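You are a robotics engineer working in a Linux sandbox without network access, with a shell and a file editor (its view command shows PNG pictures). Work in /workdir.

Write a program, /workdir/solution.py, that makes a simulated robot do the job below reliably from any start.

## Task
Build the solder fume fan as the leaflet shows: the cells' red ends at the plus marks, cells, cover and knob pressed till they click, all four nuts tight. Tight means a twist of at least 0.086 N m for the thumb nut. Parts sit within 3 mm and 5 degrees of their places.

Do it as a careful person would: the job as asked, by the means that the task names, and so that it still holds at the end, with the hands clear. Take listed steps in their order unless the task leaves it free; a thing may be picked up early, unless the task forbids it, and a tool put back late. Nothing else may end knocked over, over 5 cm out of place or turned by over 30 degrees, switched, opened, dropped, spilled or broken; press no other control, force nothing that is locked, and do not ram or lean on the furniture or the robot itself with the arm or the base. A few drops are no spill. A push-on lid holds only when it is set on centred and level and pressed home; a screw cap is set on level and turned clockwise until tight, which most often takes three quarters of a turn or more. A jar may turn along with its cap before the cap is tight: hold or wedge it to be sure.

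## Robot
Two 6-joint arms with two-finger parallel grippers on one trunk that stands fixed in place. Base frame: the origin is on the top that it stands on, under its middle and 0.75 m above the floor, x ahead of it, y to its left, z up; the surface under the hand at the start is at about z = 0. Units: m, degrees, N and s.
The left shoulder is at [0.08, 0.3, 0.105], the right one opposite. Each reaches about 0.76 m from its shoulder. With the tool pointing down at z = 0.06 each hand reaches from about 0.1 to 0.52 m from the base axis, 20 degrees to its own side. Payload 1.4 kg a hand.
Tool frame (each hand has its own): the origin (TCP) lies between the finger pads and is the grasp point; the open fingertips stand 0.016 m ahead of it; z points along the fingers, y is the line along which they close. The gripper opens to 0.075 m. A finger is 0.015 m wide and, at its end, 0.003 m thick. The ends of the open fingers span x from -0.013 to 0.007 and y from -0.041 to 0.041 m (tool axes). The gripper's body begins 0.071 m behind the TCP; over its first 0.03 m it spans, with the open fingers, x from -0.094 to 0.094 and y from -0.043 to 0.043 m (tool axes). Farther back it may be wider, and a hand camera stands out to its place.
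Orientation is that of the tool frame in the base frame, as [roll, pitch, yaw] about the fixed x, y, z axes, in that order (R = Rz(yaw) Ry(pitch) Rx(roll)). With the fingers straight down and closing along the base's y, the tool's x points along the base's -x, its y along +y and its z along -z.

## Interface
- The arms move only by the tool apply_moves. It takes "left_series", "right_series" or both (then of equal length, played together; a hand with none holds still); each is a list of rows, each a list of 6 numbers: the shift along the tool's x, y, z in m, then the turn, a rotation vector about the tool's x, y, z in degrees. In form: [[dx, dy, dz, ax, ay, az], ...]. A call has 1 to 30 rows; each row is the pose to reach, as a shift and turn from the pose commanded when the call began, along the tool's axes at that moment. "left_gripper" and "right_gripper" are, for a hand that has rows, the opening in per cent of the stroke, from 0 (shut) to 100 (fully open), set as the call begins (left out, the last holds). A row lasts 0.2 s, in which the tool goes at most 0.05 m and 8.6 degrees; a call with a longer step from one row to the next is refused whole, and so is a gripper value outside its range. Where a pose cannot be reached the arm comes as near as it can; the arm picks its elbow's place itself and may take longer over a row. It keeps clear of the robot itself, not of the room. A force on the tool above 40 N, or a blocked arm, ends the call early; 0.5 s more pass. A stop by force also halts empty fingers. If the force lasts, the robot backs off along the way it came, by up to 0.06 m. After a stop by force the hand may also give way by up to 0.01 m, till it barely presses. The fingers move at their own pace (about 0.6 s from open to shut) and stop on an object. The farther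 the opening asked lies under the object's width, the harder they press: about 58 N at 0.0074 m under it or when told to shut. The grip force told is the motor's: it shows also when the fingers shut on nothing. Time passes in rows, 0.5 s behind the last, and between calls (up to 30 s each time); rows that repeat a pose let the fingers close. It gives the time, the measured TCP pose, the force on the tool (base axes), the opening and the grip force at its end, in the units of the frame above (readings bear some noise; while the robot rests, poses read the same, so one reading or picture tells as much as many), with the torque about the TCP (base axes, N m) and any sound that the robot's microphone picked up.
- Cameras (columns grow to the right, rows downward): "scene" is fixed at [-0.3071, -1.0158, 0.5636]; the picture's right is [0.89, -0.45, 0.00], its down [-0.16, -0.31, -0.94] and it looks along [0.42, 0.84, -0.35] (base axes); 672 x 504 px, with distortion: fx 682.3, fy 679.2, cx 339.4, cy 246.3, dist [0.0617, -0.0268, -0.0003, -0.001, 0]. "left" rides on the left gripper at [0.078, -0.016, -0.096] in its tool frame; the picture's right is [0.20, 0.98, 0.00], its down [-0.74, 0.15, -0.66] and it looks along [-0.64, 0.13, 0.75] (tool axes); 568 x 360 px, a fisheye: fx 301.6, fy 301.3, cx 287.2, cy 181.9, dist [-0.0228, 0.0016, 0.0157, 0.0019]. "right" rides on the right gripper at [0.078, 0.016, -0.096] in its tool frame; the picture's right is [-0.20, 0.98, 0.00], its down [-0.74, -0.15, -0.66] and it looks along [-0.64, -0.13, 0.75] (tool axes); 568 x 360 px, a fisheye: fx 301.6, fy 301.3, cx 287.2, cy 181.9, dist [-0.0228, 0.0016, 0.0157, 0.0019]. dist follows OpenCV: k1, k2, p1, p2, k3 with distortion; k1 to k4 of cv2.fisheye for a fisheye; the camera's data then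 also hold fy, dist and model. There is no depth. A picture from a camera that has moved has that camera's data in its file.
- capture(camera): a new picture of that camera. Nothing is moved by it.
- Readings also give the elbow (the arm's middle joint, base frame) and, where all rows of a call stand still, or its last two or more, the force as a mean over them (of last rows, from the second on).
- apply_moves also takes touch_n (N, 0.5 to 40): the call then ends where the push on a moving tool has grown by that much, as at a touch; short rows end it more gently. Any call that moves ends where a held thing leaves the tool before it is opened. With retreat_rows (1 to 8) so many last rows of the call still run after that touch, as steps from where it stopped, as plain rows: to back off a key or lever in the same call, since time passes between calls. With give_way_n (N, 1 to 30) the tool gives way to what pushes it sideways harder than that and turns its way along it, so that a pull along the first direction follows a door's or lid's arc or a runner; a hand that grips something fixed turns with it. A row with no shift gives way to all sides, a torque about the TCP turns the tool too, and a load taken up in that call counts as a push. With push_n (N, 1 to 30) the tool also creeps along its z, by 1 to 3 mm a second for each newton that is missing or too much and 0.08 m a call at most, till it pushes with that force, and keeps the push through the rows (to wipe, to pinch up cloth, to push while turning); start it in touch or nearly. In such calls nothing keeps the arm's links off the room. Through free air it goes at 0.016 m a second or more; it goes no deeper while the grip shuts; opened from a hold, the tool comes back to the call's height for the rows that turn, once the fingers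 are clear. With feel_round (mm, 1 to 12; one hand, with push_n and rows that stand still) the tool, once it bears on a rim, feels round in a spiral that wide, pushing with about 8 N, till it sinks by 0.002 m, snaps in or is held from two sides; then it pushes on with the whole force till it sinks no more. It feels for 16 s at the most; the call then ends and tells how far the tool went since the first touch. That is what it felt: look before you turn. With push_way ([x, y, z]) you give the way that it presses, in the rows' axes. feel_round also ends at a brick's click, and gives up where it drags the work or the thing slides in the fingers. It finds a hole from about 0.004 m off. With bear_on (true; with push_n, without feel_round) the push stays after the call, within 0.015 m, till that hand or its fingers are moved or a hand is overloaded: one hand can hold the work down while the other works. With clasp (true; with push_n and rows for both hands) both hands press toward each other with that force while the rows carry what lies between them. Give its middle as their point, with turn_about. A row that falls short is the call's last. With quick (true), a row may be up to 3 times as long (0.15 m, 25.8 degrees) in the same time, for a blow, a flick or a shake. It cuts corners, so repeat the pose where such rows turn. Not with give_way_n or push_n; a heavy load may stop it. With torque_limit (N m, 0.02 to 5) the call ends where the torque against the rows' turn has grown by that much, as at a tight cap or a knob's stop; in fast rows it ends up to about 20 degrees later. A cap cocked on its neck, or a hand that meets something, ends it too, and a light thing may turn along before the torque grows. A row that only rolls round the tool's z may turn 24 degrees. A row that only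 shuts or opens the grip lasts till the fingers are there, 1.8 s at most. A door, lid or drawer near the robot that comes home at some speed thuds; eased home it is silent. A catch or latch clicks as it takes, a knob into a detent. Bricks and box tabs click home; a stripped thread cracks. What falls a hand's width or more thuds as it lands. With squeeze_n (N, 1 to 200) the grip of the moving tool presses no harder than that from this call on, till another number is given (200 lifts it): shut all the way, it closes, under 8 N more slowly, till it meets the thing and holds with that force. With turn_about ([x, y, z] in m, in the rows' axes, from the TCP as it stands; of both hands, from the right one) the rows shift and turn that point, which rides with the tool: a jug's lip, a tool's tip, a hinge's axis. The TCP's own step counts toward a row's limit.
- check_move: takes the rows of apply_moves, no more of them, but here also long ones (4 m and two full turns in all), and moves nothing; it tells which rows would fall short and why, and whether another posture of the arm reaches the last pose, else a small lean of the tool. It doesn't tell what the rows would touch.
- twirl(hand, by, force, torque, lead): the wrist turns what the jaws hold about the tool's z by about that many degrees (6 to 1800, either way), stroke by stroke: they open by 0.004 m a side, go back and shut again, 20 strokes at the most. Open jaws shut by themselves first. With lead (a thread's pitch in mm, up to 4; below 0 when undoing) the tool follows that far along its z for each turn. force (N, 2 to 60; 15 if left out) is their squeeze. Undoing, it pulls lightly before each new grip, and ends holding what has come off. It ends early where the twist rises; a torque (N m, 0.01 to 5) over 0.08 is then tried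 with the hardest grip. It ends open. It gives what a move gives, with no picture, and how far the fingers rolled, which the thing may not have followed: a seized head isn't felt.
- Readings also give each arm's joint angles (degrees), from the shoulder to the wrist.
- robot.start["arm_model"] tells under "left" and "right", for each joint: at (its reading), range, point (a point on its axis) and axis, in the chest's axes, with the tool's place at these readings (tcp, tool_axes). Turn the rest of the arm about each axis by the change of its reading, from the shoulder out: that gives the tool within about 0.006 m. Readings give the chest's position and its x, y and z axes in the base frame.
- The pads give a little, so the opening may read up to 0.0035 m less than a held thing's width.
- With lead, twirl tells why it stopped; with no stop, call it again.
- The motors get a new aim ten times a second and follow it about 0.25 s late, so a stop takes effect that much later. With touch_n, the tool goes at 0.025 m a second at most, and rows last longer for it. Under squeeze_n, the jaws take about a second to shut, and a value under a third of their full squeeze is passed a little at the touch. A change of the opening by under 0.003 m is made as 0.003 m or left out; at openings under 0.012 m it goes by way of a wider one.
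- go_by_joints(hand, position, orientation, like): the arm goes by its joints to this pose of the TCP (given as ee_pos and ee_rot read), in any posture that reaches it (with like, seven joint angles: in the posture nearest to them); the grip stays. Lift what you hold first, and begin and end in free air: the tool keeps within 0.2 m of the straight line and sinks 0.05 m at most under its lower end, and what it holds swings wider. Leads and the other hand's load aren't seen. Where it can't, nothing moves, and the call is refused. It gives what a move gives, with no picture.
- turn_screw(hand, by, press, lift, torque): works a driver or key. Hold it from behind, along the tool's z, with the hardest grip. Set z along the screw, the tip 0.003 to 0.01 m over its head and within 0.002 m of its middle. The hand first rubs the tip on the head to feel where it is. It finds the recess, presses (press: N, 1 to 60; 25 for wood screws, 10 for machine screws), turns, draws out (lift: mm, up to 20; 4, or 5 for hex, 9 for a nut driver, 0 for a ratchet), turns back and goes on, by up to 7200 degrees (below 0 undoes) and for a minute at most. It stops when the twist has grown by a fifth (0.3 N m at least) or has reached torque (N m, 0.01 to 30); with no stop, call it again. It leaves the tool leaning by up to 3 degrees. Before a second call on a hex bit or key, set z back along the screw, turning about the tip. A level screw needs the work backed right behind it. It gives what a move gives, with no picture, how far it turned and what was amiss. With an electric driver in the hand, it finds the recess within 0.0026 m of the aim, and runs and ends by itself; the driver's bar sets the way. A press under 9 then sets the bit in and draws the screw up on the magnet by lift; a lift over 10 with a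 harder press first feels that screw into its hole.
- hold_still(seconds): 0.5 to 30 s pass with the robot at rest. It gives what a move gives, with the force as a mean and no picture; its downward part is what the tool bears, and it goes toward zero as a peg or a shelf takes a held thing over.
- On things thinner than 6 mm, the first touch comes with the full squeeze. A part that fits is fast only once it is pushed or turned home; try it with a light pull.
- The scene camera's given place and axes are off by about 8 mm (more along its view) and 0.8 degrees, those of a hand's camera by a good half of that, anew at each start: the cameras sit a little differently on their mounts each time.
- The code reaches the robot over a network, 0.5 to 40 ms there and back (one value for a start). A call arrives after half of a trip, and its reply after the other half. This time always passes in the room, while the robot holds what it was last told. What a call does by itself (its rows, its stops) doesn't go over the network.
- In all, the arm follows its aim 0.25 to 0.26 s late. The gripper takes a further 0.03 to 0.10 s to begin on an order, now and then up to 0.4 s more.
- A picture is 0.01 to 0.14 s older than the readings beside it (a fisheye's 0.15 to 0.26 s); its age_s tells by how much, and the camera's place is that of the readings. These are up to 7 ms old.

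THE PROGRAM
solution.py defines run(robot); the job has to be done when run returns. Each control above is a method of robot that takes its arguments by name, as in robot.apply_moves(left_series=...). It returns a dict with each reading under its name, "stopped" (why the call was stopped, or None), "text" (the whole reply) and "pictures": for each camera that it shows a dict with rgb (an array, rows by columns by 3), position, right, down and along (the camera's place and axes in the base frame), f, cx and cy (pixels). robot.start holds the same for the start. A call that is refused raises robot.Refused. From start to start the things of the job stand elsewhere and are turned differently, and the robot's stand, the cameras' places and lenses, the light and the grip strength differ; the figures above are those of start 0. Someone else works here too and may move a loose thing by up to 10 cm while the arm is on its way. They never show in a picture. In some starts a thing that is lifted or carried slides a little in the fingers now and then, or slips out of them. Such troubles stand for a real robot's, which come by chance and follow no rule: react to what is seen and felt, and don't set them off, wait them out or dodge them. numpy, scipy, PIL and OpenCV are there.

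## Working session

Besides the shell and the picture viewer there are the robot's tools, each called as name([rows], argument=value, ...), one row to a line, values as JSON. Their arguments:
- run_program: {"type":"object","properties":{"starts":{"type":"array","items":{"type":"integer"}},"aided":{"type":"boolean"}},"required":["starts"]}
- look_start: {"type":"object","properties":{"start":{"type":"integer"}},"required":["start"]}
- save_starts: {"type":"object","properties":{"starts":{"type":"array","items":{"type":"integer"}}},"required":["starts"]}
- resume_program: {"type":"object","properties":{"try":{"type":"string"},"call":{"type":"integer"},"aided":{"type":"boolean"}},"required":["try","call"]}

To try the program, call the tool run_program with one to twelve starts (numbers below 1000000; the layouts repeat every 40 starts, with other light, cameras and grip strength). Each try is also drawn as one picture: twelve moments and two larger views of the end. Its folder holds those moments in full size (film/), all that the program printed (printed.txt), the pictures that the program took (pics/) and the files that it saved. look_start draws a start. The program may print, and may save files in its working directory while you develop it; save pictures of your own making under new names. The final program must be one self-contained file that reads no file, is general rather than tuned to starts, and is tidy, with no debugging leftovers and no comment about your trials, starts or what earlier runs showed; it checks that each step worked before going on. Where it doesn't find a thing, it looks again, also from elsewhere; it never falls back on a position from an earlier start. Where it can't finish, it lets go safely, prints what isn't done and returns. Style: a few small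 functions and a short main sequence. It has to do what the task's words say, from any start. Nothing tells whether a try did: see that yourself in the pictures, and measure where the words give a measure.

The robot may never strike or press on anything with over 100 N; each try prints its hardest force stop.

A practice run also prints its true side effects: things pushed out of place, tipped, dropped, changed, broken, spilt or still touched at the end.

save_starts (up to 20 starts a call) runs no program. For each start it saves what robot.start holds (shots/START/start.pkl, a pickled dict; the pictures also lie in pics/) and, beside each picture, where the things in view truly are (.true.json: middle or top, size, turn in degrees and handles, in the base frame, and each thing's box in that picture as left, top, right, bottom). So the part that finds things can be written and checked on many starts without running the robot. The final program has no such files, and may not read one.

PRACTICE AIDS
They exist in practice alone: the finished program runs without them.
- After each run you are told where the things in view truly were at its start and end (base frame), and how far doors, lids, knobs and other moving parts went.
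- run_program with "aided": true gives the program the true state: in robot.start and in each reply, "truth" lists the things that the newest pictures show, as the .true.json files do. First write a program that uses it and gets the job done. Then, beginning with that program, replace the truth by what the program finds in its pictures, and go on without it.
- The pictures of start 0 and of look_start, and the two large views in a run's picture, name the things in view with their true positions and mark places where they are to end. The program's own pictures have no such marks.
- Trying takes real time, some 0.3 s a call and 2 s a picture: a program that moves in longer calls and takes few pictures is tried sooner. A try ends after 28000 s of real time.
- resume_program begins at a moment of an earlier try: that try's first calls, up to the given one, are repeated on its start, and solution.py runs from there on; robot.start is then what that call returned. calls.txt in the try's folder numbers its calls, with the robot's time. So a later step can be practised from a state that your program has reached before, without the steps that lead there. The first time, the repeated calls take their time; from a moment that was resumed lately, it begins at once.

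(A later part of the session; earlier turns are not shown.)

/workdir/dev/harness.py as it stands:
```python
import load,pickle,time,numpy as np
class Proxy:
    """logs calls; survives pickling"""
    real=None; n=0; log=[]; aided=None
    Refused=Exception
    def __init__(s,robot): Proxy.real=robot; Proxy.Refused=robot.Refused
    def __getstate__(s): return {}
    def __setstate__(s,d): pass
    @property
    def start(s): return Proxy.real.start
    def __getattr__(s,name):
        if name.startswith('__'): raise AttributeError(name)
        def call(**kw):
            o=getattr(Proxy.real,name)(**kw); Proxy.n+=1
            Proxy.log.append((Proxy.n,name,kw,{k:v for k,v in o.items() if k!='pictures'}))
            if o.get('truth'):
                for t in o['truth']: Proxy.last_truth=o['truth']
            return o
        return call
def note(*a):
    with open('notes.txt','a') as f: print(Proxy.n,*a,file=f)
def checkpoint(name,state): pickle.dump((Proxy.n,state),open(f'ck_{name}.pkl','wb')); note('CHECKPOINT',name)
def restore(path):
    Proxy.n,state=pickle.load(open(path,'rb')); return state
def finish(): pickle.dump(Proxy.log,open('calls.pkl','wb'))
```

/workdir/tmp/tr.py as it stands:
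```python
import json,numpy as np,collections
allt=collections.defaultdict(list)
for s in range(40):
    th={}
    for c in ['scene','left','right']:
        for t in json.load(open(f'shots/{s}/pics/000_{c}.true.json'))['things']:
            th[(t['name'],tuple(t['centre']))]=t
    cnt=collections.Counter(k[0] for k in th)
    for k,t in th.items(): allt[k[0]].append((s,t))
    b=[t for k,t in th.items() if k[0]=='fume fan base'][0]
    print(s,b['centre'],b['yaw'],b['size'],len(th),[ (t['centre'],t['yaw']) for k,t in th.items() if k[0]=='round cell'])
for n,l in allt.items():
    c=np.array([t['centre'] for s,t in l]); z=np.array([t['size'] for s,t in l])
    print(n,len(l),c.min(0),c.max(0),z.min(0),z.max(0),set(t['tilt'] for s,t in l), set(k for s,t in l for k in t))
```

run_program(starts=[444,445,446,447,449,450,452,463,464,465,467,470])

```text
start 444: the program ran to its end; ended at 1380 s after 681 calls; force stops 0; side effects: none; picture: runs/040_start444/film.png
truly, at the start (base frame, m): fume fan base middle [0.252, 0.0, 0.037], turned -90.0 degrees; rubber spacer middle [0.151, -0.013, 0.005], turned 155.0 degrees; rubber spacer middle [0.174, 0.041, 0.005], turned 168.0 degrees; rubber spacer middle [0.149, -0.101, 0.005], turned 40.0 degrees; rubber spacer middle [0.196, -0.114, 0.005], turned 98.0 degrees; square fan middle [0.458, 0.088, 0.013], turned -81.0 degrees; filter frame middle [0.461, -0.004, 0.006], turned -83.0 degrees; carbon filter middle [0.459, -0.141, 0.005], turned -19.0 degrees; fan guard middle [0.372, 0.044, 0.016], turned -85.0 degrees; round cell middle [0.345, 0.14, 0.014], turned -85.0 degrees; round cell middle [0.383, 0.144, 0.014], turned 95.0 degrees; thumb nut middle [0.126, 0.028, 0.006], turned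 -103.0 degrees; thumb nut middle [0.146, 0.103, 0.006], turned -82.0 degrees; thumb nut middle [0.179, 0.159, 0.006], turned -65.0 degrees; thumb nut middle [0.243, 0.149, 0.006], turned -73.0 degrees; cell cover middle [0.365, -0.17, 0.012], turned -109.0 degrees
truly, at the end (base frame, m): fume fan base middle [0.254, -0.001, 0.037], turned -91.0 degrees; rubber spacer middle [0.287, -0.019, 0.02], turned 142.0 degrees; rubber spacer middle [0.286, -0.068, 0.02], turned -33.0 degrees; rubber spacer middle [0.237, -0.018, 0.02], turned 119.0 degrees; square fan middle [0.261, -0.043, 0.037], turned -90.0 degrees; filter frame middle [0.262, -0.043, 0.056], turned -1.0 degrees; carbon filter middle [0.262, -0.042, 0.057], turned -1.0 degrees; fan guard middle [0.262, -0.043, 0.064], turned 179.0 degrees; thumb nut middle [0.286, -0.068, 0.073], turned 175.0 degrees; thumb nut middle [0.236, -0.068, 0.073], turned -123.0 degrees; thumb nut middle [0.237, -0.018, 0.073], turned -121.0 degrees; thumb nut middle [0.287, -0.018, 0.073], turned -112.0 degrees; cell cover middle [0.262, 0.039, 0.028], turned -91.0 degrees; speed knob middle [0.22, -0.005, 0.026], turned -140.0 degrees; arcade stick case middle [0.277, 0.365, 0.042], turned -90.0 degrees; green t-shirt middle [0.326, -0.345, 0.024], its own corners (two of the hem, then the upper outer ends) [[0.319, -0.315, 0.001], [0.307, -0.337, 0.001], [0.35, -0.394, 0.001], [0.246, -0.328, 0.007]], the middle of its top edge [0.387, -0.344, 0.01], 23% lying open
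The fume fan is built.

start 445: the program ran to its end; ended at 1308 s after 658 calls; force stops 0; side effects: none; picture: runs/040_start445/film.png
truly, at the start (base frame, m): fume fan base middle [0.257, -0.023, 0.037], turned -88.0 degrees; rubber spacer middle [0.072, -0.003, 0.005], turned 137.0 degrees; rubber spacer middle [0.182, -0.124, 0.005], turned -151.0 degrees; rubber spacer middle [0.394, -0.059, 0.005], turned 158.0 degrees; rubber spacer middle [0.497, -0.102, 0.005], turned -89.0 degrees; square fan middle [0.474, 0.132, 0.013], turned 171.0 degrees; filter frame middle [0.466, 0.007, 0.006], turned -88.0 degrees; carbon filter middle [0.137, 0.13, 0.005], turned 29.0 degrees; fan guard middle [0.369, 0.064, 0.016], turned -92.0 degrees; round cell middle [0.284, 0.173, 0.009], turned 57.0 degrees; round cell middle [0.391, 0.161, 0.014], turned 88.0 degrees; thumb nut middle [0.135, 0.052, 0.006], turned 22.0 degrees; thumb nut middle [0.233, 0.091, 0.006], turned -93.0 degrees; thumb nut middle [0.248, 0.179, 0.006], turned -150.0 degrees; thumb nut middle [0.271, 0.11, 0.006], turned 127.0 degrees; cell cover middle [0.339, -0.181, 0.012], turned 5.0 degrees
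truly, at the end (base frame, m): fume fan base middle [0.257, -0.021, 0.037], turned -88.0 degrees; rubber spacer middle [0.243, -0.089, 0.02], turned -69.0 degrees; rubber spacer middle [0.291, -0.037, 0.02], turned -155.0 degrees; rubber spacer middle [0.292, -0.087, 0.02], turned 175.0 degrees; rubber spacer middle [0.241, -0.039, 0.02], turned 121.0 degrees; square fan middle [0.267, -0.063, 0.037], turned -178.0 degrees; filter frame middle [0.267, -0.063, 0.056], turned -178.0 degrees; carbon filter middle [0.268, -0.062, 0.057], turned 2.0 degrees; fan guard middle [0.267, -0.063, 0.064], turned -178.0 degrees; thumb nut middle [0.293, -0.087, 0.073], turned -45.0 degrees; thumb nut middle [0.241, -0.039, 0.073], turned -116.0 degrees; thumb nut middle [0.243, -0.089, 0.073], turned 75.0 degrees; thumb nut middle [0.291, -0.037, 0.073], turned 62.0 degrees; cell cover middle [0.264, 0.019, 0.028], turned 92.0 degrees; speed knob middle [0.224, -0.026, 0.026], turned 75.0 degrees; arcade stick case middle [0.277, 0.365, 0.042], turned -90.0 degrees
The fume fan is built.

start 446: the program ran to its end; ended at 1375 s after 709 calls; force stops 0; side effects: none; picture: runs/040_start446/film.png
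truly, at the start (base frame, m): fume fan base middle [0.267, 0.004, 0.037], turned -90.0 degrees; rubber spacer middle [0.11, 0.067, 0.005], turned -142.0 degrees; rubber spacer middle [0.4, -0.005, 0.005], turned 88.0 degrees; rubber spacer middle [0.057, -0.079, 0.005], turned -17.0 degrees; rubber spacer middle [0.362, -0.106, 0.005], turned -11.0 degrees; square fan middle [0.472, 0.072, 0.013], turned -67.0 degrees; filter frame middle [0.144, -0.012, 0.006], turned 11.0 degrees; carbon filter middle [0.362, -0.187, 0.005], turned 167.0 degrees; fan guard middle [0.365, 0.073, 0.016], turned -90.0 degrees; round cell middle [0.346, 0.171, 0.014], turned -90.0 degrees; round cell middle [0.384, 0.171, 0.014], turned 90.0 degrees; thumb nut middle [0.178, 0.118, 0.006], turned 103.0 degrees; thumb nut middle [0.174, 0.159, 0.006], turned 16.0 degrees; thumb nut middle [0.295, 0.118, 0.006], turned -79.0 degrees; cell cover middle [0.423, -0.079, 0.012], turned 79.0 degrees; speed knob middle [0.283, -0.188, 0.008], turned -71.0 degrees
truly, at the end (base frame, m): fume fan base middle [0.269, 0.004, 0.037], turned -92.0 degrees; rubber spacer middle [0.3, -0.064, 0.02], turned 141.0 degrees; rubber spacer middle [0.251, -0.013, 0.02], turned 153.0 degrees; rubber spacer middle [0.25, -0.063, 0.02], turned 22.0 degrees; square fan middle [0.275, -0.038, 0.037], turned -91.0 degrees; filter frame middle [0.275, -0.038, 0.056], turned -2.0 degrees; carbon filter middle [0.276, -0.038, 0.057], turned -92.0 degrees; fan guard middle [0.276, -0.038, 0.064], turned 178.0 degrees; thumb nut middle [0.3, -0.064, 0.073], turned -64.0 degrees; thumb nut middle [0.301, -0.014, 0.073], turned 125.0 degrees; thumb nut middle [0.25, -0.063, 0.073], turned -52.0 degrees; thumb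 nut middle [0.251, -0.013, 0.073], turned -139.0 degrees; cell cover middle [0.278, 0.043, 0.028], turned 88.0 degrees; speed knob middle [0.234, 0.0, 0.026], turned 74.0 degrees; arcade stick case middle [0.277, 0.365, 0.042], turned -90.0 degrees; green t-shirt middle [0.326, -0.345, 0.024], its own corners (two of the hem, then the upper outer ends) [[0.319, -0.315, 0.001], [0.307, -0.337, 0.001], [0.35, -0.394, 0.001], [0.246, -0.328, 0.007]], the middle of its top edge [0.387, -0.344, 0.01], 23% lying open
Setback: the knob is not where it should be.
The fume fan is built.

start 447: the program ran to its end; ended at 1623 s after 802 calls; force stops 0; side effects: none; picture: runs/040_start447/film.png
truly, at the start (base frame, m): fume fan base middle [0.216, -0.004, 0.037], turned -138.0 degrees; rubber spacer middle [0.101, -0.141, 0.005], turned -22.0 degrees; rubber spacer middle [0.249, -0.232, 0.005], turned -104.0 degrees; rubber spacer middle [0.425, 0.022, 0.005], turned -165.0 degrees; rubber spacer middle [0.139, -0.201, 0.005], turned 80.0 degrees; square fan middle [0.465, 0.128, 0.013], turned -80.0 degrees; filter frame middle [0.404, -0.047, 0.006], turned -102.0 degrees; carbon filter middle [0.191, -0.186, 0.005], turned -58.0 degrees; fan guard middle [0.365, 0.073, 0.016], turned -90.0 degrees; round cell middle [0.346, 0.171, 0.014], turned -90.0 degrees; round cell middle [0.384, 0.171, 0.014], turned 90.0 degrees; thumb nut middle [0.061, 0.101, 0.006], turned 161.0 degrees; thumb nut middle [0.22, 0.154, 0.006], turned -93.0 degrees; thumb nut middle [0.249, 0.195, 0.006], turned -68.0 degrees; thumb nut middle [0.3, 0.121, 0.006], turned -59.0 degrees; cell cover middle [0.414, -0.168, 0.012], turned -56.0 degrees
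truly, at the end (base frame, m): fume fan base middle [0.212, -0.002, 0.037], turned -141.0 degrees; rubber spacer middle [0.181, -0.07, 0.02], turned -55.0 degrees; rubber spacer middle [0.149, -0.032, 0.02], turned -116.0 degrees; square fan middle [0.184, -0.035, 0.037], turned -141.0 degrees; filter frame middle [0.185, -0.034, 0.056], turned -141.0 degrees; carbon filter middle [0.185, -0.033, 0.057], turned -141.0 degrees; fan guard middle [0.184, -0.035, 0.064], turned -141.0 degrees; thumb nut middle [0.181, -0.07, 0.073], turned -176.0 degrees; thumb nut middle [0.188, 0.0, 0.073], turned -109.0 degrees; thumb nut middle [0.22, -0.038, 0.073], turned -117.0 degrees; thumb nut middle [0.149, -0.031, 0.073], turned -117.0 degrees; cell cover middle [0.248, 0.017, 0.028], turned 40.0 degrees; speed knob middle [0.187, 0.022, 0.026], turned -156.0 degrees; arcade stick case middle [0.277, 0.365, 0.042], turned -90.0 degrees; green t-shirt middle [0.326, -0.345, 0.024], its own corners (two of the hem, then the upper outer ends) [[0.319, -0.315, 0.001], [0.307, -0.337, 0.001], [0.35, -0.394, 0.001], [0.246, -0.328, 0.007]], the middle of its top edge [0.387, -0.344, 0.01], 23% lying open; yellow arcade button middle [0.409, 0.361, 0.016], turned 95.0 degrees
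Setback: the left hand was stopped (stopped in row 5 (left hand): the held thing left the tool; the commanded pose is now the measured one).
Setback: the left hand was stopped (stopped in row 6 (left hand): the held thing left the tool; the commanded pose is now the measured one).
Setback: the spacer is not where it should be.
Setback: the fingers did not get hold of the spacer.
Setback: the right hand was stopped (stopped in row 2 (right hand): the held thing left the tool; the commanded pose is now the measured one).
Setback: the right hand was stopped (stopped in row 3 (right hand): the held thing left the tool; the commanded pose is now the measured one).
Setback: the right hand was stopped (stopped in row 1 (right hand): the held thing left the tool; the commanded pose is now the measured one).
The fume fan is built.

start 449: the program ran to its end; ended at 1306 s after 652 calls; force stops 0; side effects: none; picture: runs/040_start449/film.png
truly, at the start (base frame, m): fume fan base middle [0.255, -0.037, 0.037], turned -85.0 degrees; rubber spacer middle [0.206, -0.171, 0.005], turned 145.0 degrees; rubber spacer middle [0.454, -0.151, 0.005], turned 163.0 degrees; rubber spacer middle [0.26, 0.14, 0.005], turned -135.0 degrees; square fan middle [0.451, 0.089, 0.013], turned -93.0 degrees; filter frame middle [0.469, -0.04, 0.006], turned -14.0 degrees; carbon filter middle [0.074, 0.085, 0.005], turned 104.0 degrees; fan guard middle [0.365, 0.073, 0.016], turned -90.0 degrees; round cell middle [0.346, 0.171, 0.014], turned -90.0 degrees; round cell middle [0.384, 0.171, 0.014], turned 90.0 degrees; thumb nut middle [0.28, 0.077, 0.006], turned -79.0 degrees; thumb nut middle [0.35, 0.002, 0.006], turned -104.0 degrees; cell cover middle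 [0.379, -0.166, 0.012], turned -102.0 degrees; speed knob middle [0.35, -0.051, 0.008], turned -87.0 degrees; blue arcade button middle [0.409, 0.303, 0.016], turned -90.0 degrees; red arcade button middle [0.409, 0.245, 0.016], turned 58.0 degrees
truly, at the end (base frame, m): fume fan base middle [0.256, -0.036, 0.037], turned -84.0 degrees; rubber spacer middle [0.291, -0.05, 0.02], turned 132.0 degrees; rubber spacer middle [0.296, -0.099, 0.02], turned -2.0 degrees; rubber spacer middle [0.241, -0.054, 0.02], turned 30.0 degrees; rubber spacer middle [0.246, -0.105, 0.02], turned -150.0 degrees; square fan middle [0.268, -0.077, 0.037], turned -84.0 degrees; filter frame middle [0.268, -0.077, 0.056], turned -84.0 degrees; carbon filter middle [0.269, -0.076, 0.057], turned 6.0 degrees; fan guard middle [0.269, -0.077, 0.064], turned -174.0 degrees; thumb nut middle [0.246, -0.105, 0.073], turned 116.0 degrees; thumb nut middle [0.241, -0.055, 0.073], turned -143.0 degrees; thumb nut middle [0.291, -0.05, 0.073], turned -29.0 degrees; thumb nut middle [0.296, -0.1, 0.073], turned -93.0 degrees; cell cover middle [0.26, 0.004, 0.028], turned -84.0 degrees; speed knob middle [0.223, -0.044, 0.026], turned 117.0 degrees; arcade stick case middle [0.277, 0.365, 0.042], turned -90.0 degrees
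The fume fan is built.

start 450: the program ran to its end; ended at 1387 s after 646 calls; force stops 0; side effects: none; picture: runs/040_start450/film.png
truly, at the start (base frame, m): fume fan base middle [0.204, 0.078, 0.037], turned -90.0 degrees; rubber spacer middle [0.2, -0.119, 0.005], turned 35.0 degrees; rubber spacer middle [0.252, -0.102, 0.005], turned -139.0 degrees; square fan middle [0.422, 0.171, 0.013], turned -95.0 degrees; filter frame middle [0.42, 0.067, 0.006], turned -25.0 degrees; carbon filter middle [0.003, 0.164, 0.005], turned 78.0 degrees; fan guard middle [0.325, 0.132, 0.016], turned -93.0 degrees; round cell middle [0.31, 0.23, 0.014], turned -93.0 degrees; round cell middle [0.348, 0.229, 0.014], turned 87.0 degrees; thumb nut middle [0.052, 0.176, 0.006], turned 179.0 degrees; thumb nut middle [0.172, 0.197, 0.006], turned -111.0 degrees; thumb nut middle [0.228, 0.25, 0.006], turned -72.0 degrees; cell cover middle [0.351, -0.089, 0.012], turned -68.0 degrees; speed knob middle [0.254, -0.049, 0.008], turned -100.0 degrees; ball top middle [0.422, 0.304, 0.022], turned -90.0 degrees; red arcade button middle [0.359, 0.345, 0.016], turned 58.0 degrees
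truly, at the end (base frame, m): fume fan base middle [0.203, 0.076, 0.037], turned -91.0 degrees; rubber spacer middle [0.234, 0.008, 0.02], turned 156.0 degrees; rubber spacer middle [0.186, 0.059, 0.02], turned 174.0 degrees; rubber spacer middle [0.184, 0.009, 0.02], turned -81.0 degrees; square fan middle [0.21, 0.034, 0.037], turned -91.0 degrees; filter frame middle [0.21, 0.033, 0.056], turned -1.0 degrees; carbon filter middle [0.21, 0.034, 0.057], turned 89.0 degrees; fan guard middle [0.21, 0.034, 0.064], turned 179.0 degrees; thumb nut middle [0.186, 0.059, 0.073], turned 117.0 degrees; thumb nut middle [0.185, 0.009, 0.073], turned 172.0 degrees; thumb nut middle [0.236, 0.058, 0.073], turned 118.0 degrees; thumb nut middle [0.235, 0.008, 0.073], turned 170.0 degrees; cell cover middle [0.212, 0.115, 0.028], turned -91.0 degrees; speed knob middle [0.169, 0.072, 0.026], turned 151.0 degrees; red arcade button middle [0.359, 0.345, 0.016], turned 58.0 degrees; blue arcade button middle [0.359, 0.403, 0.016], turned -90.0 degrees
Setback: no way leads to a pose.
Setback: no way leads to a pose.
The fume fan is built.

start 452: the program ran to its end; ended at 1410 s after 669 calls; force stops 0; side effects: none; picture: runs/040_start452/film.png
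truly, at the start (base frame, m): fume fan base middle [0.25, 0.022, 0.037], turned -89.0 degrees; rubber spacer middle [0.125, 0.036, 0.005], turned 34.0 degrees; rubber spacer middle [0.139, -0.242, 0.005], turned 142.0 degrees; rubber spacer middle [0.124, -0.074, 0.005], turned 170.0 degrees; rubber spacer middle [0.163, 0.016, 0.005], turned -48.0 degrees; square fan middle [0.473, 0.045, 0.013], turned 54.0 degrees; filter frame middle [0.246, -0.178, 0.006], turned 103.0 degrees; carbon filter middle [0.471, -0.074, 0.005], turned 141.0 degrees; fan guard middle [0.353, 0.069, 0.016], turned -90.0 degrees; round cell middle [0.335, 0.167, 0.014], turned -90.0 degrees; round cell middle [0.373, 0.167, 0.014], turned 90.0 degrees; thumb nut middle [0.137, 0.151, 0.006], turned -145.0 degrees; thumb nut middle [0.188, 0.2, 0.006], turned -43.0 degrees; thumb nut middle [0.163, 0.089, 0.006], turned -59.0 degrees; thumb nut middle [0.237, 0.18, 0.006], turned -138.0 degrees; cell cover middle [0.354, -0.116, 0.012], turned -164.0 degrees
truly, at the end (base frame, m): fume fan base middle [0.251, 0.021, 0.037], turned -91.0 degrees; rubber spacer middle [0.234, -0.046, 0.02], turned -48.0 degrees; rubber spacer middle [0.283, -0.046, 0.02], turned 112.0 degrees; square fan middle [0.259, -0.021, 0.037], turned 89.0 degrees; filter frame middle [0.258, -0.021, 0.056], turned 179.0 degrees; carbon filter middle [0.258, -0.021, 0.057], turned 179.0 degrees; fan guard middle [0.259, -0.021, 0.064], turned 179.0 degrees; thumb nut middle [0.234, 0.004, 0.073], turned 145.0 degrees; thumb nut middle [0.233, -0.046, 0.073], turned -174.0 degrees; thumb nut middle [0.283, -0.047, 0.073], turned -145.0 degrees; thumb nut middle [0.284, 0.003, 0.073], turned -171.0 degrees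; cell cover middle [0.26, 0.061, 0.028], turned -91.0 degrees; speed knob middle [0.217, 0.017, 0.026], turned 75.0 degrees; arcade stick case middle [0.277, 0.365, 0.042], turned -90.0 degrees; green t-shirt middle [0.326, -0.345, 0.024], its own corners (two of the hem, then the upper outer ends) [[0.319, -0.315, 0.001], [0.307, -0.337, 0.001], [0.35, -0.394, 0.001], [0.246, -0.328, 0.007]], the middle of its top edge [0.387, -0.344, 0.01], 23% lying open; yellow arcade button middle [0.409, 0.361, 0.016], turned 95.0 degrees
Setback: the spacer is not where it should be.
The fume fan is built.

start 463: the program ran to its end; ended at 1413 s after 673 calls; force stops 0; side effects: none; picture: runs/040_start463/film.png
truly, at the start (base frame, m): fume fan base middle [0.252, 0.05, 0.037], turned -90.0 degrees; rubber spacer middle [0.084, 0.033, 0.005], turned -33.0 degrees; rubber spacer middle [0.166, -0.078, 0.005], turned -87.0 degrees; rubber spacer middle [0.122, 0.148, 0.005], turned 102.0 degrees; rubber spacer middle [0.341, -0.026, 0.005], turned 133.0 degrees; square fan middle [0.484, 0.15, 0.013], turned -77.0 degrees; filter frame middle [0.431, -0.203, 0.006], turned -62.0 degrees; carbon filter middle [0.139, 0.047, 0.005], turned 29.0 degrees; fan guard middle [0.379, 0.107, 0.016], turned -91.0 degrees; round cell middle [0.362, 0.206, 0.014], turned -91.0 degrees; round cell middle [0.4, 0.205, 0.014], turned 89.0 degrees; thumb nut middle [0.134, 0.321, 0.006], turned -54.0 degrees; thumb nut middle [0.31, 0.167, 0.006], turned 156.0 degrees; thumb nut middle [0.262, 0.239, 0.006], turned -153.0 degrees; thumb nut middle [0.216, 0.194, 0.006], turned -127.0 degrees; cell cover middle [0.266, -0.113, 0.012], turned -106.0 degrees
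truly, at the end (base frame, m): fume fan base middle [0.251, 0.046, 0.037], turned -91.0 degrees; rubber spacer middle [0.233, -0.021, 0.02], turned -30.0 degrees; rubber spacer middle [0.283, -0.021, 0.02], turned -72.0 degrees; rubber spacer middle [0.233, 0.03, 0.02], turned 112.0 degrees; square fan middle [0.258, 0.004, 0.037], turned -91.0 degrees; filter frame middle [0.258, 0.004, 0.056], turned -1.0 degrees; carbon filter middle [0.257, 0.005, 0.057], turned -1.0 degrees; fan guard middle [0.258, 0.004, 0.064], turned 179.0 degrees; thumb nut middle [0.233, -0.021, 0.073], turned 41.0 degrees; thumb nut middle [0.234, 0.029, 0.073], turned 58.0 degrees; thumb nut middle [0.283, -0.021, 0.073], turned 123.0 degrees; thumb nut middle [0.284, 0.029, 0.073], turned 144.0 degrees; cell cover middle [0.26, 0.086, 0.028], turned -91.0 degrees; speed knob middle [0.217, 0.043, 0.026], turned -14.0 degrees; arcade stick case middle [0.277, 0.415, 0.042], turned -90.0 degrees; green t-shirt middle [0.326, -0.295, 0.024], its own corners (two of the hem, then the upper outer ends) [[0.319, -0.265, 0.001], [0.307, -0.287, 0.001], [0.35, -0.344, 0.001], [0.246, -0.278, 0.007]], the middle of its top edge [0.387, -0.294, 0.01], 23% lying open
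Setback: the knob is not where it should be.
Setback: the nut needs another grip.
The fume fan is built.

start 464: the program ran to its end; ended at 2055 s after 1157 calls; force stops 0; side effects: none; picture: runs/040_start464/film.png
truly, at the start (base frame, m): fume fan base middle [0.134, -0.019, 0.037], turned 80.0 degrees; rubber spacer middle [0.148, 0.121, 0.005], turned -86.0 degrees; rubber spacer middle [0.312, 0.004, 0.005], turned -80.0 degrees; rubber spacer middle [0.327, -0.069, 0.005], turned 72.0 degrees; square fan middle [0.466, 0.15, 0.013], turned 76.0 degrees; filter frame middle [0.393, 0.01, 0.006], turned 120.0 degrees; carbon filter middle [0.464, -0.125, 0.005], turned -13.0 degrees; fan guard middle [0.365, 0.123, 0.016], turned -90.0 degrees; round cell middle [0.239, 0.162, 0.009], turned 81.0 degrees; round cell middle [0.384, 0.221, 0.014], turned 90.0 degrees; thumb nut middle [0.22, 0.098, 0.006], turned 142.0 degrees; thumb nut middle [0.235, 0.228, 0.006], turned -129.0 degrees; thumb nut middle [0.303, 0.065, 0.006], turned -36.0 degrees; cell cover middle [0.383, -0.137, 0.012], turned -91.0 degrees; speed knob middle [0.227, 0.01, 0.008], turned 67.0 degrees; red arcade button middle [0.409, 0.295, 0.016], turned 58.0 degrees
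truly, at the end (base frame, m): fume fan base middle [0.136, -0.005, 0.037], turned 92.0 degrees; rubber spacer middle [0.151, 0.012, 0.02], turned -20.0 degrees; rubber spacer middle [0.1, 0.06, 0.02], turned -119.0 degrees; rubber spacer middle [0.102, 0.01, 0.02], turned 134.0 degrees; rubber spacer middle [0.15, 0.062, 0.02], turned 10.0 degrees; square fan middle [0.126, 0.036, 0.037], turned 92.0 degrees; filter frame middle [0.126, 0.036, 0.056], turned 92.0 degrees; carbon filter middle [0.126, 0.036, 0.057], turned 3.0 degrees; fan guard middle [0.126, 0.036, 0.064], turned -178.0 degrees; thumb nut middle [0.15, 0.062, 0.073], turned -104.0 degrees; thumb nut middle [0.102, 0.01, 0.073], turned 125.0 degrees; thumb nut middle [0.152, 0.012, 0.073], turned 161.0 degrees; thumb nut middle [0.1, 0.06, 0.073], turned -92.0 degrees; cell cover middle [0.129, -0.046, 0.028], turned -88.0 degrees; speed knob middle [0.169, 0.0, 0.026], turned 120.0 degrees; arcade stick case middle [0.277, 0.415, 0.042], turned -90.0 degrees
Setback: a nut does not come tight.
Setback: a nut does not come tight.
The fume fan is built.

start 465: the program ran to its end; ended at 1269 s after 655 calls; force stops 0; side effects: none; picture: runs/040_start465/film.png
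truly, at the start (base frame, m): fume fan base middle [0.26, -0.001, 0.037], turned -89.0 degrees; rubber spacer middle [0.065, -0.07, 0.005], turned 150.0 degrees; rubber spacer middle [0.173, 0.075, 0.005], turned 146.0 degrees; rubber spacer middle [0.177, -0.031, 0.005], turned 46.0 degrees; rubber spacer middle [0.492, -0.104, 0.005], turned -87.0 degrees; square fan middle [0.454, 0.108, 0.013], turned -110.0 degrees; filter frame middle [0.459, 0.013, 0.006], turned -96.0 degrees; carbon filter middle [0.373, -0.041, 0.005], turned -102.0 degrees; fan guard middle [0.367, 0.056, 0.016], turned -89.0 degrees; round cell middle [0.317, 0.192, 0.009], turned -99.0 degrees; round cell middle [0.385, 0.154, 0.014], turned 91.0 degrees; thumb nut middle [0.185, 0.118, 0.006], turned -64.0 degrees; thumb nut middle [0.234, 0.134, 0.006], turned -153.0 degrees; thumb nut middle [0.187, 0.193, 0.006], turned -110.0 degrees; thumb nut middle [0.235, 0.17, 0.006], turned -93.0 degrees; cell cover middle [0.337, -0.15, 0.012], turned -172.0 degrees
truly, at the end (base frame, m): fume fan base middle [0.261, 0.0, 0.037], turned -89.0 degrees; rubber spacer middle [0.295, -0.066, 0.02], turned 122.0 degrees; rubber spacer middle [0.244, -0.017, 0.02], turned 91.0 degrees; rubber spacer middle [0.245, -0.066, 0.02], turned -107.0 degrees; square fan middle [0.269, -0.041, 0.037], turned -180.0 degrees; filter frame middle [0.27, -0.042, 0.056], turned -90.0 degrees; carbon filter middle [0.27, -0.041, 0.057], turned -179.0 degrees; fan guard middle [0.27, -0.041, 0.064], turned -179.0 degrees; thumb nut middle [0.294, -0.066, 0.073], turned -82.0 degrees; thumb nut middle [0.244, -0.067, 0.073], turned 128.0 degrees; thumb nut middle [0.294, -0.016, 0.073], turned -174.0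 degrees; thumb nut middle [0.244, -0.017, 0.073], turned -112.0 degrees; cell cover middle [0.268, 0.041, 0.028], turned -89.0 degrees; speed knob middle [0.227, -0.004, 0.026], turned 41.0 degrees; arcade stick case middle [0.277, 0.365, 0.042], turned -90.0 degrees; green t-shirt middle [0.326, -0.345, 0.024], its own corners (two of the hem, then the upper outer ends) [[0.319, -0.315, 0.001], [0.307, -0.337, 0.001], [0.35, -0.394, 0.001], [0.246, -0.328, 0.007]], the middle of its top edge [0.387, -0.344, 0.01], 23% lying open
The fume fan is built.

start 467: the program ran to its end; ended at 1318 s after 641 calls; force stops 0; side effects: none; picture: runs/040_start467/film.png
truly, at the start (base frame, m): fume fan base middle [0.207, 0.066, 0.037], turned -89.0 degrees; rubber spacer middle [0.089, 0.06, 0.005], turned -58.0 degrees; rubber spacer middle [0.126, 0.081, 0.005], turned 89.0 degrees; rubber spacer middle [0.436, 0.058, 0.005], turned -109.0 degrees; rubber spacer middle [0.142, -0.048, 0.005], turned -98.0 degrees; square fan middle [0.424, 0.178, 0.013], turned -95.0 degrees; filter frame middle [0.311, 0.039, 0.006], turned -77.0 degrees; carbon filter middle [0.101, -0.144, 0.005], turned -36.0 degrees; fan guard middle [0.315, 0.123, 0.016], turned -90.0 degrees; round cell middle [0.242, 0.262, 0.009], turned 65.0 degrees; round cell middle [0.334, 0.221, 0.014], turned 90.0 degrees; thumb nut middle [0.051, 0.15, 0.006], turned -30.0 degrees; thumb nut middle [0.169, 0.196, 0.006], turned -117.0 degrees; thumb nut middle [0.118, 0.187, 0.006], turned -94.0 degrees; thumb nut middle [0.226, 0.175, 0.006], turned -50.0 degrees; cell cover middle [0.419, -0.116, 0.012], turned 68.0 degrees
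truly, at the end (base frame, m): fume fan base middle [0.206, 0.068, 0.037], turned -90.0 degrees; rubber spacer middle [0.189, 0.001, 0.02], turned -111.0 degrees; rubber spacer middle [0.24, 0.002, 0.02], turned -78.0 degrees; square fan middle [0.214, 0.027, 0.037], turned -90.0 degrees; filter frame middle [0.214, 0.027, 0.056], turned 0.0 degrees; carbon filter middle [0.215, 0.027, 0.057], turned -90.0 degrees; fan guard middle [0.215, 0.027, 0.064], turned -180.0 degrees; thumb nut middle [0.239, 0.001, 0.073], turned -24.0 degrees; thumb nut middle [0.239, 0.051, 0.073], turned -127.0 degrees; thumb nut middle [0.189, 0.001, 0.073], turned -43.0 degrees; thumb nut middle [0.189, 0.051, 0.073], turned 133.0 degrees; cell cover middle [0.214, 0.108, 0.028], turned 90.0 degrees; speed knob middle [0.172, 0.064, 0.026], turned 96.0 degrees; arcade stick case middle [0.227, 0.415, 0.042], turned -90.0 degrees; green t-shirt middle [0.276, -0.295, 0.024], its own corners (two of the hem, then the upper outer ends) [[0.269, -0.265, 0.001], [0.257, -0.287, 0.001], [0.3, -0.344, 0.001], [0.196, -0.278, 0.007]], the middle of its top edge [0.337, -0.294, 0.01], 23% lying open; blue arcade button middle [0.359, 0.353, 0.016], turned -90.0 degrees
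The fume fan is built.

start 470: the program ran to its end; ended at 1456 s after 735 calls; force stops 0; side effects: none; picture: runs/040_start470/film.png
truly, at the start (base frame, m): fume fan base middle [0.24, -0.046, 0.037], turned 93.0 degrees; rubber spacer middle [0.215, 0.068, 0.005], turned 96.0 degrees; rubber spacer middle [0.262, 0.142, 0.005], turned -54.0 degrees; rubber spacer middle [0.407, -0.039, 0.005], turned 10.0 degrees; square fan middle [0.47, 0.05, 0.013], turned -89.0 degrees; filter frame middle [0.467, -0.045, 0.006], turned -77.0 degrees; carbon filter middle [0.065, -0.128, 0.005], turned 45.0 degrees; fan guard middle [0.38, 0.05, 0.016], turned -86.0 degrees; round cell middle [0.355, 0.146, 0.014], turned -86.0 degrees; round cell middle [0.393, 0.149, 0.014], turned 94.0 degrees; thumb nut middle [0.107, 0.126, 0.006], turned -160.0 degrees; thumb nut middle [0.123, 0.089, 0.006], turned -166.0 degrees; thumb nut middle [0.205, 0.2, 0.006], turned -95.0 degrees; thumb nut middle [0.296, 0.106, 0.006], turned 114.0 degrees; cell cover middle [0.447, -0.143, 0.012], turned 168.0 degrees; speed knob middle [0.342, -0.075, 0.008], turned -76.0 degrees
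truly, at the end (base frame, m): fume fan base middle [0.241, -0.044, 0.037], turned 93.0 degrees; rubber spacer middle [0.255, 0.023, 0.02], turned -124.0 degrees; rubber spacer middle [0.207, -0.029, 0.02], turned 115.0 degrees; rubber spacer middle [0.205, 0.021, 0.02], turned -91.0 degrees; rubber spacer middle [0.257, -0.027, 0.02], turned 43.0 degrees; square fan middle [0.231, -0.003, 0.037], turned -87.0 degrees; filter frame middle [0.231, -0.003, 0.056], turned 3.0 degrees; carbon filter middle [0.231, -0.002, 0.057], turned 93.0 degrees; fan guard middle [0.231, -0.003, 0.064], turned -177.0 degrees; thumb nut middle [0.255, 0.023, 0.073], turned 167.0 degrees; thumb nut middle [0.205, 0.021, 0.073], turned -174.0 degrees; thumb nut middle [0.257, -0.027, 0.073], turned -171.0 degrees; thumb nut middle [0.207, -0.029, 0.073], turned 61.0 degrees; cell cover middle [0.235, -0.085, 0.028], turned -88.0 degrees; speed knob middle [0.275, -0.039, 0.026], turned -89.0 degrees; arcade stick case middle [0.277, 0.365, 0.042], turned -90.0 degrees
Setback: the fingers did not get hold of the spacer.
Setback: the spacer is not where it should be.
The fume fan is built.
```

```bash
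cd /workdir; cat runs/040_start464/printed.txt | cut -c1-200; sed -n '400,1157p' runs/040_start464/calls.txt | awk '{printf "%s:%s%s ", $1, int($2), substr($4,1,1)}' | cut -c1-100; echo; ls runs/040_start464/pics/*.png | sed 's/.*\///;s/.png//;s/_left/L/;s/_right/R/' | sort -n | awk '$1+0>380' | tr '\n' ' '; cat dev/tr.py | head -60
```

```text
Setback: a nut does not come tight.
Setback: a nut does not come tight.
The fume fan is built.
400:731c 401:732a 402:737a 403:741a 404:742c 405:743a 406:750a 407:754a 408:754c 409:756a 410:762a 4

382L 385L 387L 389L 391L 395L 398L 400L 402L 404L 412R 415R 419R 423R 427R 432R 436R 440R 445R 449R 453R 458R 462R 470L 472L 474L 476L 479L 483L 485L 487L 489L 492L 495L 498L 500L 502L 505L 509L 516L 518L 522L 526L 531L 535L 539L 543L 547L 551L 556L 560L 564L 568L 572L 576L 581L 585L 589L 593L 597L 601L 606L 613L 615L 617L 619L 623L 625L 627L 636L 638L 642L 646L 650L 654L 658L 663L 667L 671L 675L 679L 683L 691L 693L 695L 697L 701L 703L 705L 707L 714L 716L 721L 725L 729L 733L 737L 741L 745L 749L 753L 757L 761L 765L 770L 774L 778L 782L 786L 790L 794L 798L 802L 806L 810L 814L 818L 823L 827L 831L 835L 839L 843L 847L 851L 855L 859L 863L 867L 871L 875L 880L 884L 888L 892L 896L 900L 904L 908L 912L 916L 920L 924L 928L 936L 938L 942L 946L 950L 954L 958L 962L 966L 970L 974L 978L 982L 986L 991L 995L 999L 1003L 1007L 1011L 1015L 1019L 1023L 1027L 1031L 1035L 1039L 1043L 1048L 1052L 1056L 1060L 1064L 1068L 1072L 1076L 1080L 1084L 1088L 1092L 1096L 1100L 1104L 1108L 1113L 1117L 1121L 1125L 1129L 1133L 1137L 1141L 1145L 1149L 1153L 1157L 1161L 1168R 1170R 1175R 1179R 1186R 1188R 1195R 1197R 1204R 1206R 1213R 1215R """tracing wrapper"""
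import load,harness,traceback,resource
from load import *
from harness import Proxy
cv2.setNumThreads(1)
OUT=['notes.txt']
def note(*a):
    t=Proxy.log[-1][3].get('t',0) if Proxy.log else 0
    with open(OUT[0],'a') as f: print('%d t%.0f'%(Proxy.n,t or 0),*a,file=f)
def tw(v): return '[%s|%s]'%(' '.join('%.1f'%x for x in v[:3]*1e3),' '.join('%.1f'%x for x in np.degrees(v[3:])))
def wrap(owner,name,after=None,before=None):
    f=getattr(owner,name)
    def g(*a,**k):
        if before: before(*a,**k)
        r=f(*a,**k)
        if after: after(r,*a,**k)
        return r
    g.__name__=name;setattr(owner,name,g)
def callers():
    return [f for f in traceback.walk_stack(None) if '/dev/' not in f[0].f_code.co_filename]
def rel(bench,t):
    if t.parent is None: return 'at%s%.0f'%((t.T[:3,3]*1e3).round(1),yaw_of(t.T))
    if t.parent is bench.base: return 'on%s y%.0f t%.1f'%((t.local[:3,3]*1e3).round(1),yaw_of(t.local),tilt_of(t.local))
    return 'in'+tw(bench.belief.x[t.block])
def a_sight(r,bench,arm,doubts):
    fr=[f for f,_ in callers() if f.f_code.co_name not in('require','sight','<listcomp>')][0];L=fr.f_locals
    s=' '.join('%s %.2f/%d %s'%(t.kind,*bench.view.scores.get(t,(-1,0)),rel(bench,t)) for t in dict.fromkeys([x for x in [bench.held(arm)] if x]+list(doubts)))
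    note(' ',fr.f_code.co_name,arm.side[0],'f%.2f'%bench.view.scores[arm.tool][0],s,'LOST' if r else '','miss'+tw(twist_between(arm.tool.T,L['thing'].T@L['G']))+' trim'+tw(L['trim']).split('|')[0] if 'G' in L and 'trim' in L else 'lastmiss'+tw(L['miss']) if 'miss' in L else '')
def a_send(r,arm,aims,gap=None,**o):
    rep=Proxy.log[-1][3];F=np.array(rep[arm.side+'_ft_force'])
    if rep.get('heard') or rep['stopped'] or np.linalg.norm(F)>14: note('   heard',rep.get('heard'),'F',F)
    if gap is not None and len(aims)<7: note('   grip %.1f -> %.1f %.0fN'%(gap*1e3,arm.tool.gap*1e3,arm.squeeze))
def a_choose(r,bench,parts,step):
    thing,arm,G,ideal=r;T=thing.T@G
    note(' choose',arm.side,rel(bench,thing),'lean %.0f'%((180-tilt_of(G))*-np.sign(G[2,0])),'head %.0f'%((yaw_of(T)+360)%360-180),'tilt %.0f'%np.degrees(np.arcsin(G[2,1]))*int(abs(G[2,1])>.01),'cost %.1f'%Planner(bench,thing).cost(arm,T,open_gap(thing.kind),head_room(thing.kind)),'ideal %.1f'%ideal)
def a_stroke(r,w): note('   stroke angle %.0f by %.0f h %.2f'%(w.angle,r[0],w.height()*1e3),Proxy.log[-1][3]['stopped'] and 'STOP',Proxy.log[-1][3][w.arm.side+'_torque'])
def a_bear(r,arm,T,point,force): note('   bear %d z %.1f tilt %.1f'%(force,(arm.tool.T-T)[2,3]*1e3,np.degrees(np.linalg.norm(twist_between(T,arm.tool.T)[3:5]))),Proxy.log[-1][3][arm.side+'_ft_force'],Proxy.log[-1][3][arm.side+'_torque'])
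def a_move(r,f,*h,**k):
    if h[-1]<f.step.entry: note('   move %.1f h %.1f'%(h[-1]*1e3,f.height()*1e3),Proxy.log[-1][3][f.arm.side+'_ft_force'],'gap %.1f'%(f.arm.tool.gap*1e3))
STATE={}
def b_step(bench,step,steps):
    STATE.update(bench=bench,steps=steps);note('STEP',steps.index(step),step.kind,'cpu %.0f rss %d'%(time.process_time(),resource.getrusage(0).ru_maxrss/1e3))
    if STATE.get('live'):
        pickle.dump((Proxy.n,bench,steps),open('ck_%d%s.pkl'%(steps.index(step),'b'*step.done),'wb'));harness.finish()
def a_stock(r,bench,views): note('stock',' '.join('%s:%s'%(t.kind,rel(bench,t) if t.known else 'MISSING') for t in (*bench.things,bench.case)))
def said(*a):
    e=sys.exception();note('!!',*a,'@'+','.join(x.name for x in traceback.extract_tb(e.__traceback__)[1:] if x.name!='g') if e else '');print(Proxy.n,*a)
def install():
    wrap(Bench,'sight',a_sight);wrap(Arm,'send',a_send);wrap(load,'choose_grip',a_choose);wrap(Wrench,'stroke',a_stroke);wrap(Fitting,'move',a_move);wrap(Arm,'bear_down',a_bear);wrap(Bench,'inspect',lambda r,b,t,p,a,h:note('  inspect',(a[:3,3]*1e3).round(),'h%.0f'%h,r))
    wrap(load,'carry_out',before=b_step);wrap(Bench,'take_stock',a_stock);load.print=said
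    wrap(Bench,'find',lambda r,b,t:note(' found',t.kind,rel(b,t)),lambda b,t:note(' find',t.kind));wrap(load,'put_aside',before=lambda b,a,t,s:note(' aside',t.kind))
def go(robot,main=None):
    install();STATE['live']=True;open('src.txt','w').write(os.environ.get('SRC',''))
    pickle.dump({k:v for k,v in robot.start.items() if k!='pictures'},open('start.pkl','wb'))
    try: (main or load.run)(Proxy(robot))
    except Exception: note('CRASH',traceback.format_exc());raise
    finally: harness.finish()
```

View /workdir/runs/040_start464/film.png

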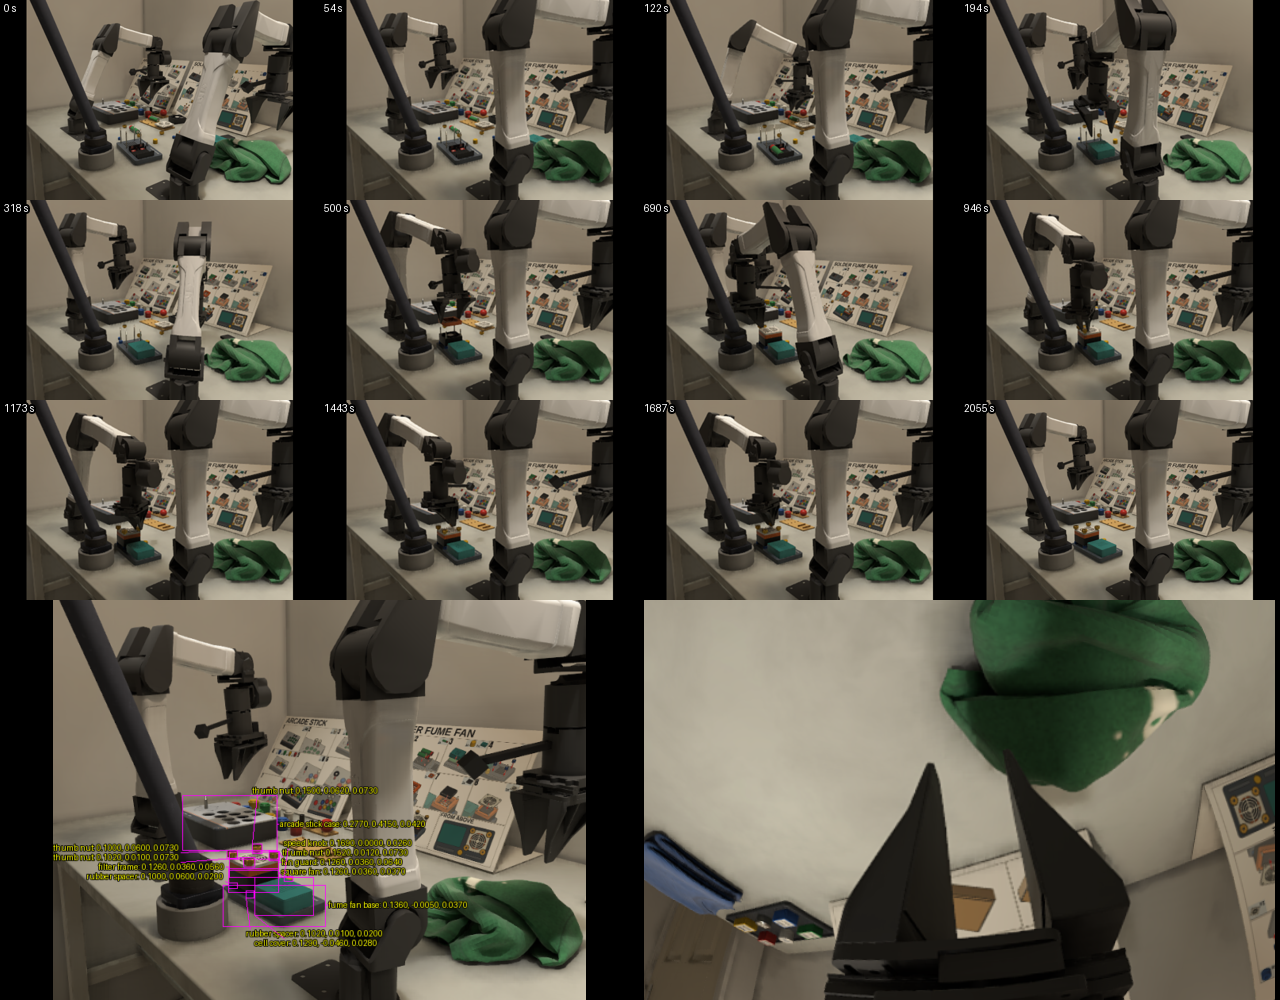

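```bash
cd /workdir; awk '$1>=672 && $1<=700 || $1>=860 && $1<=890 || $1>=1095 {printf "%s:%.1f%s ", $1, $2-p, substr($4,1,1)} {p=$2}' runs/040_start464/calls.txt; echo; python - <<'EOF'
import json,glob,os,numpy as np
for n in (714,716,721,725,729,800+2,900,928,936,938,942,1003,1161,1168,1170,1175,1179,1186,1188,1195,1197,1204,1206,1213,1215):
    p=glob.glob('runs/040_start464/pics/%d_*.json'%n)[0]; c=json.load(open(p)); print(os.path.basename(p),c['position'],np.degrees(np.arctan2(c['right'][1],c['right'][0])).round(1))
import cv2
ims=[]
for n in (714,721,802,928,1003,1161,1170,1175,1179,1206,1213,1215):
    p=glob.glob('runs/040_start464/pics/%d_*.png'%n)[0]
    im=cv2.imread(p)[::-1,::-1]; im=(255*np.clip(im/210.,0,1)**.6).astype(np.uint8)
    im=np.ascontiguousarray(cv2.resize(im[110:284,170:404],None,fx=1.5,fy=1.5,interpolation=cv2.INTER_CUBIC)); cv2.putText(im,os.path.basename(p)[:-4],(4,16),0,.6,(0,0,255),2); ims.append(im)
cv2.imwrite('/workdir/tmp/a.png',np.vstack([np.hstack(ims[k:k+4]) for k in range(0,len(ims),4)]))
EOF
```

```text
672:1.8a 673:0.0c 674:1.9a 675:1.8a 676:1.7a 677:0.0c 678:2.0a 679:1.7a 680:1.8a 681:0.0c 682:1.9a 683:1.8a 684:1.7a 685:0.1c 686:1.9a 687:1.8a 688:1.7a 689:0.0c 690:1.9a 691:2.2a 692:1.7a 693:0.1c 694:1.9a 695:2.1a 696:1.8a 697:0.0c 698:2.0a 699:1.7a 700:1.8a 860:1.8a 861:0.0c 862:2.0a 863:1.7a 864:1.8a 865:0.0c 866:1.9a 867:1.8a 868:1.7a 869:0.0c 870:1.9a 871:1.8a 872:1.7a 873:2.1a 874:6.8a 875:1.8a 876:0.0c 877:2.4a 878:0.0c 879:2.0a 880:5.6a 881:2.3a 882:0.1c 883:1.9a 884:2.6a 885:2.4a 886:0.0c 887:2.0a 888:2.5a 889:2.4a 890:0.0c 1095:2.1a 1096:1.8a 1097:1.7a 1098:0.1c 1099:1.7a 1100:1.1a 1101:1.8a 1102:2.1a 1103:6.1a 1104:6.8a 1105:0.0c 1106:2.4a 1107:0.1c 1108:1.8a 1109:7.0a 1110:4.2a 1111:0.1c 1112:1.6a 1113:7.0a 1114:4.3a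 1115:0.0c 1116:1.7a 1117:3.6a 1118:1.5a 1119:1.6a 1120:1.5a 1121:3.0a 1122:0.0c 1123:2.5a 1124:0.0c 1125:1.9a 1126:1.3a 1127:1.5a 1128:1.6a 1129:1.2a 1130:2.1a 1131:0.0c 1132:2.4a 1133:0.1c 1134:1.8a 1135:1.5a 1136:1.5a 1137:1.5a 1138:1.6a 1139:2.2a 1140:0.0c 1141:2.4a 1142:0.0c 1143:1.8a 1144:1.3a 1145:1.6a 1146:1.5a 1147:1.8a 1148:2.5a 1149:0.0c 1150:2.5a 1151:0.0c 1152:1.8a 1153:1.1a 1154:1.3a 1155:1.5a 1156:1.0a 1157:6.7a 
714_left.json [0.1104, -0.0253, 0.2185] 150.9
716_left.json [0.1119, -0.0272, 0.1905] 151.0
721_left.json [0.1127, -0.0272, 0.1886] 151.0
725_left.json [0.2288, 0.0521, 0.1921] -84.0
729_left.json [0.2299, 0.0518, 0.1926] -83.7
802_left.json [0.2313, 0.0533, 0.191] -83.9
900_left.json [0.2314, 0.0556, 0.1904] -83.7
928_left.json [0.2322, 0.0571, 0.1902] -83.6
936_left.json [0.1122, -0.0215, 0.2166] 151.0
938_left.json [0.1128, -0.0215, 0.1893] 151.1
942_left.json [0.2107, 0.1006, 0.1888] -48.9
1003_left.json [0.2088, 0.1032, 0.1876] -48.8
1161_left.json [0.2096, 0.1074, 0.1868] -53.7
1168_right.json [0.2377, 0.0287, 0.2192] -108.4
1170_right.json [0.2362, 0.031, 0.1895] -108.2
1175_right.json [0.2367, 0.0315, 0.1862] -108.4
1179_right.json [0.2368, 0.0309, 0.1853] -108.7
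1186_right.json [0.1875, 0.0228, 0.2161] -112.9
1188_right.json [0.1831, 0.0228, 0.1899] -112.7
1195_right.json [0.1674, -0.0541, 0.2196] -137.5
1197_right.json [0.1663, -0.0553, 0.1896] -137.7
1204_right.json [0.2252, -0.0418, 0.217] -128.0
1206_right.json [0.2251, -0.0426, 0.1879] -128.1
1213_right.json [0.2371, 0.0287, 0.2173] -108.3
1215_right.json [0.2359, 0.0322, 0.1874] -107.7
```

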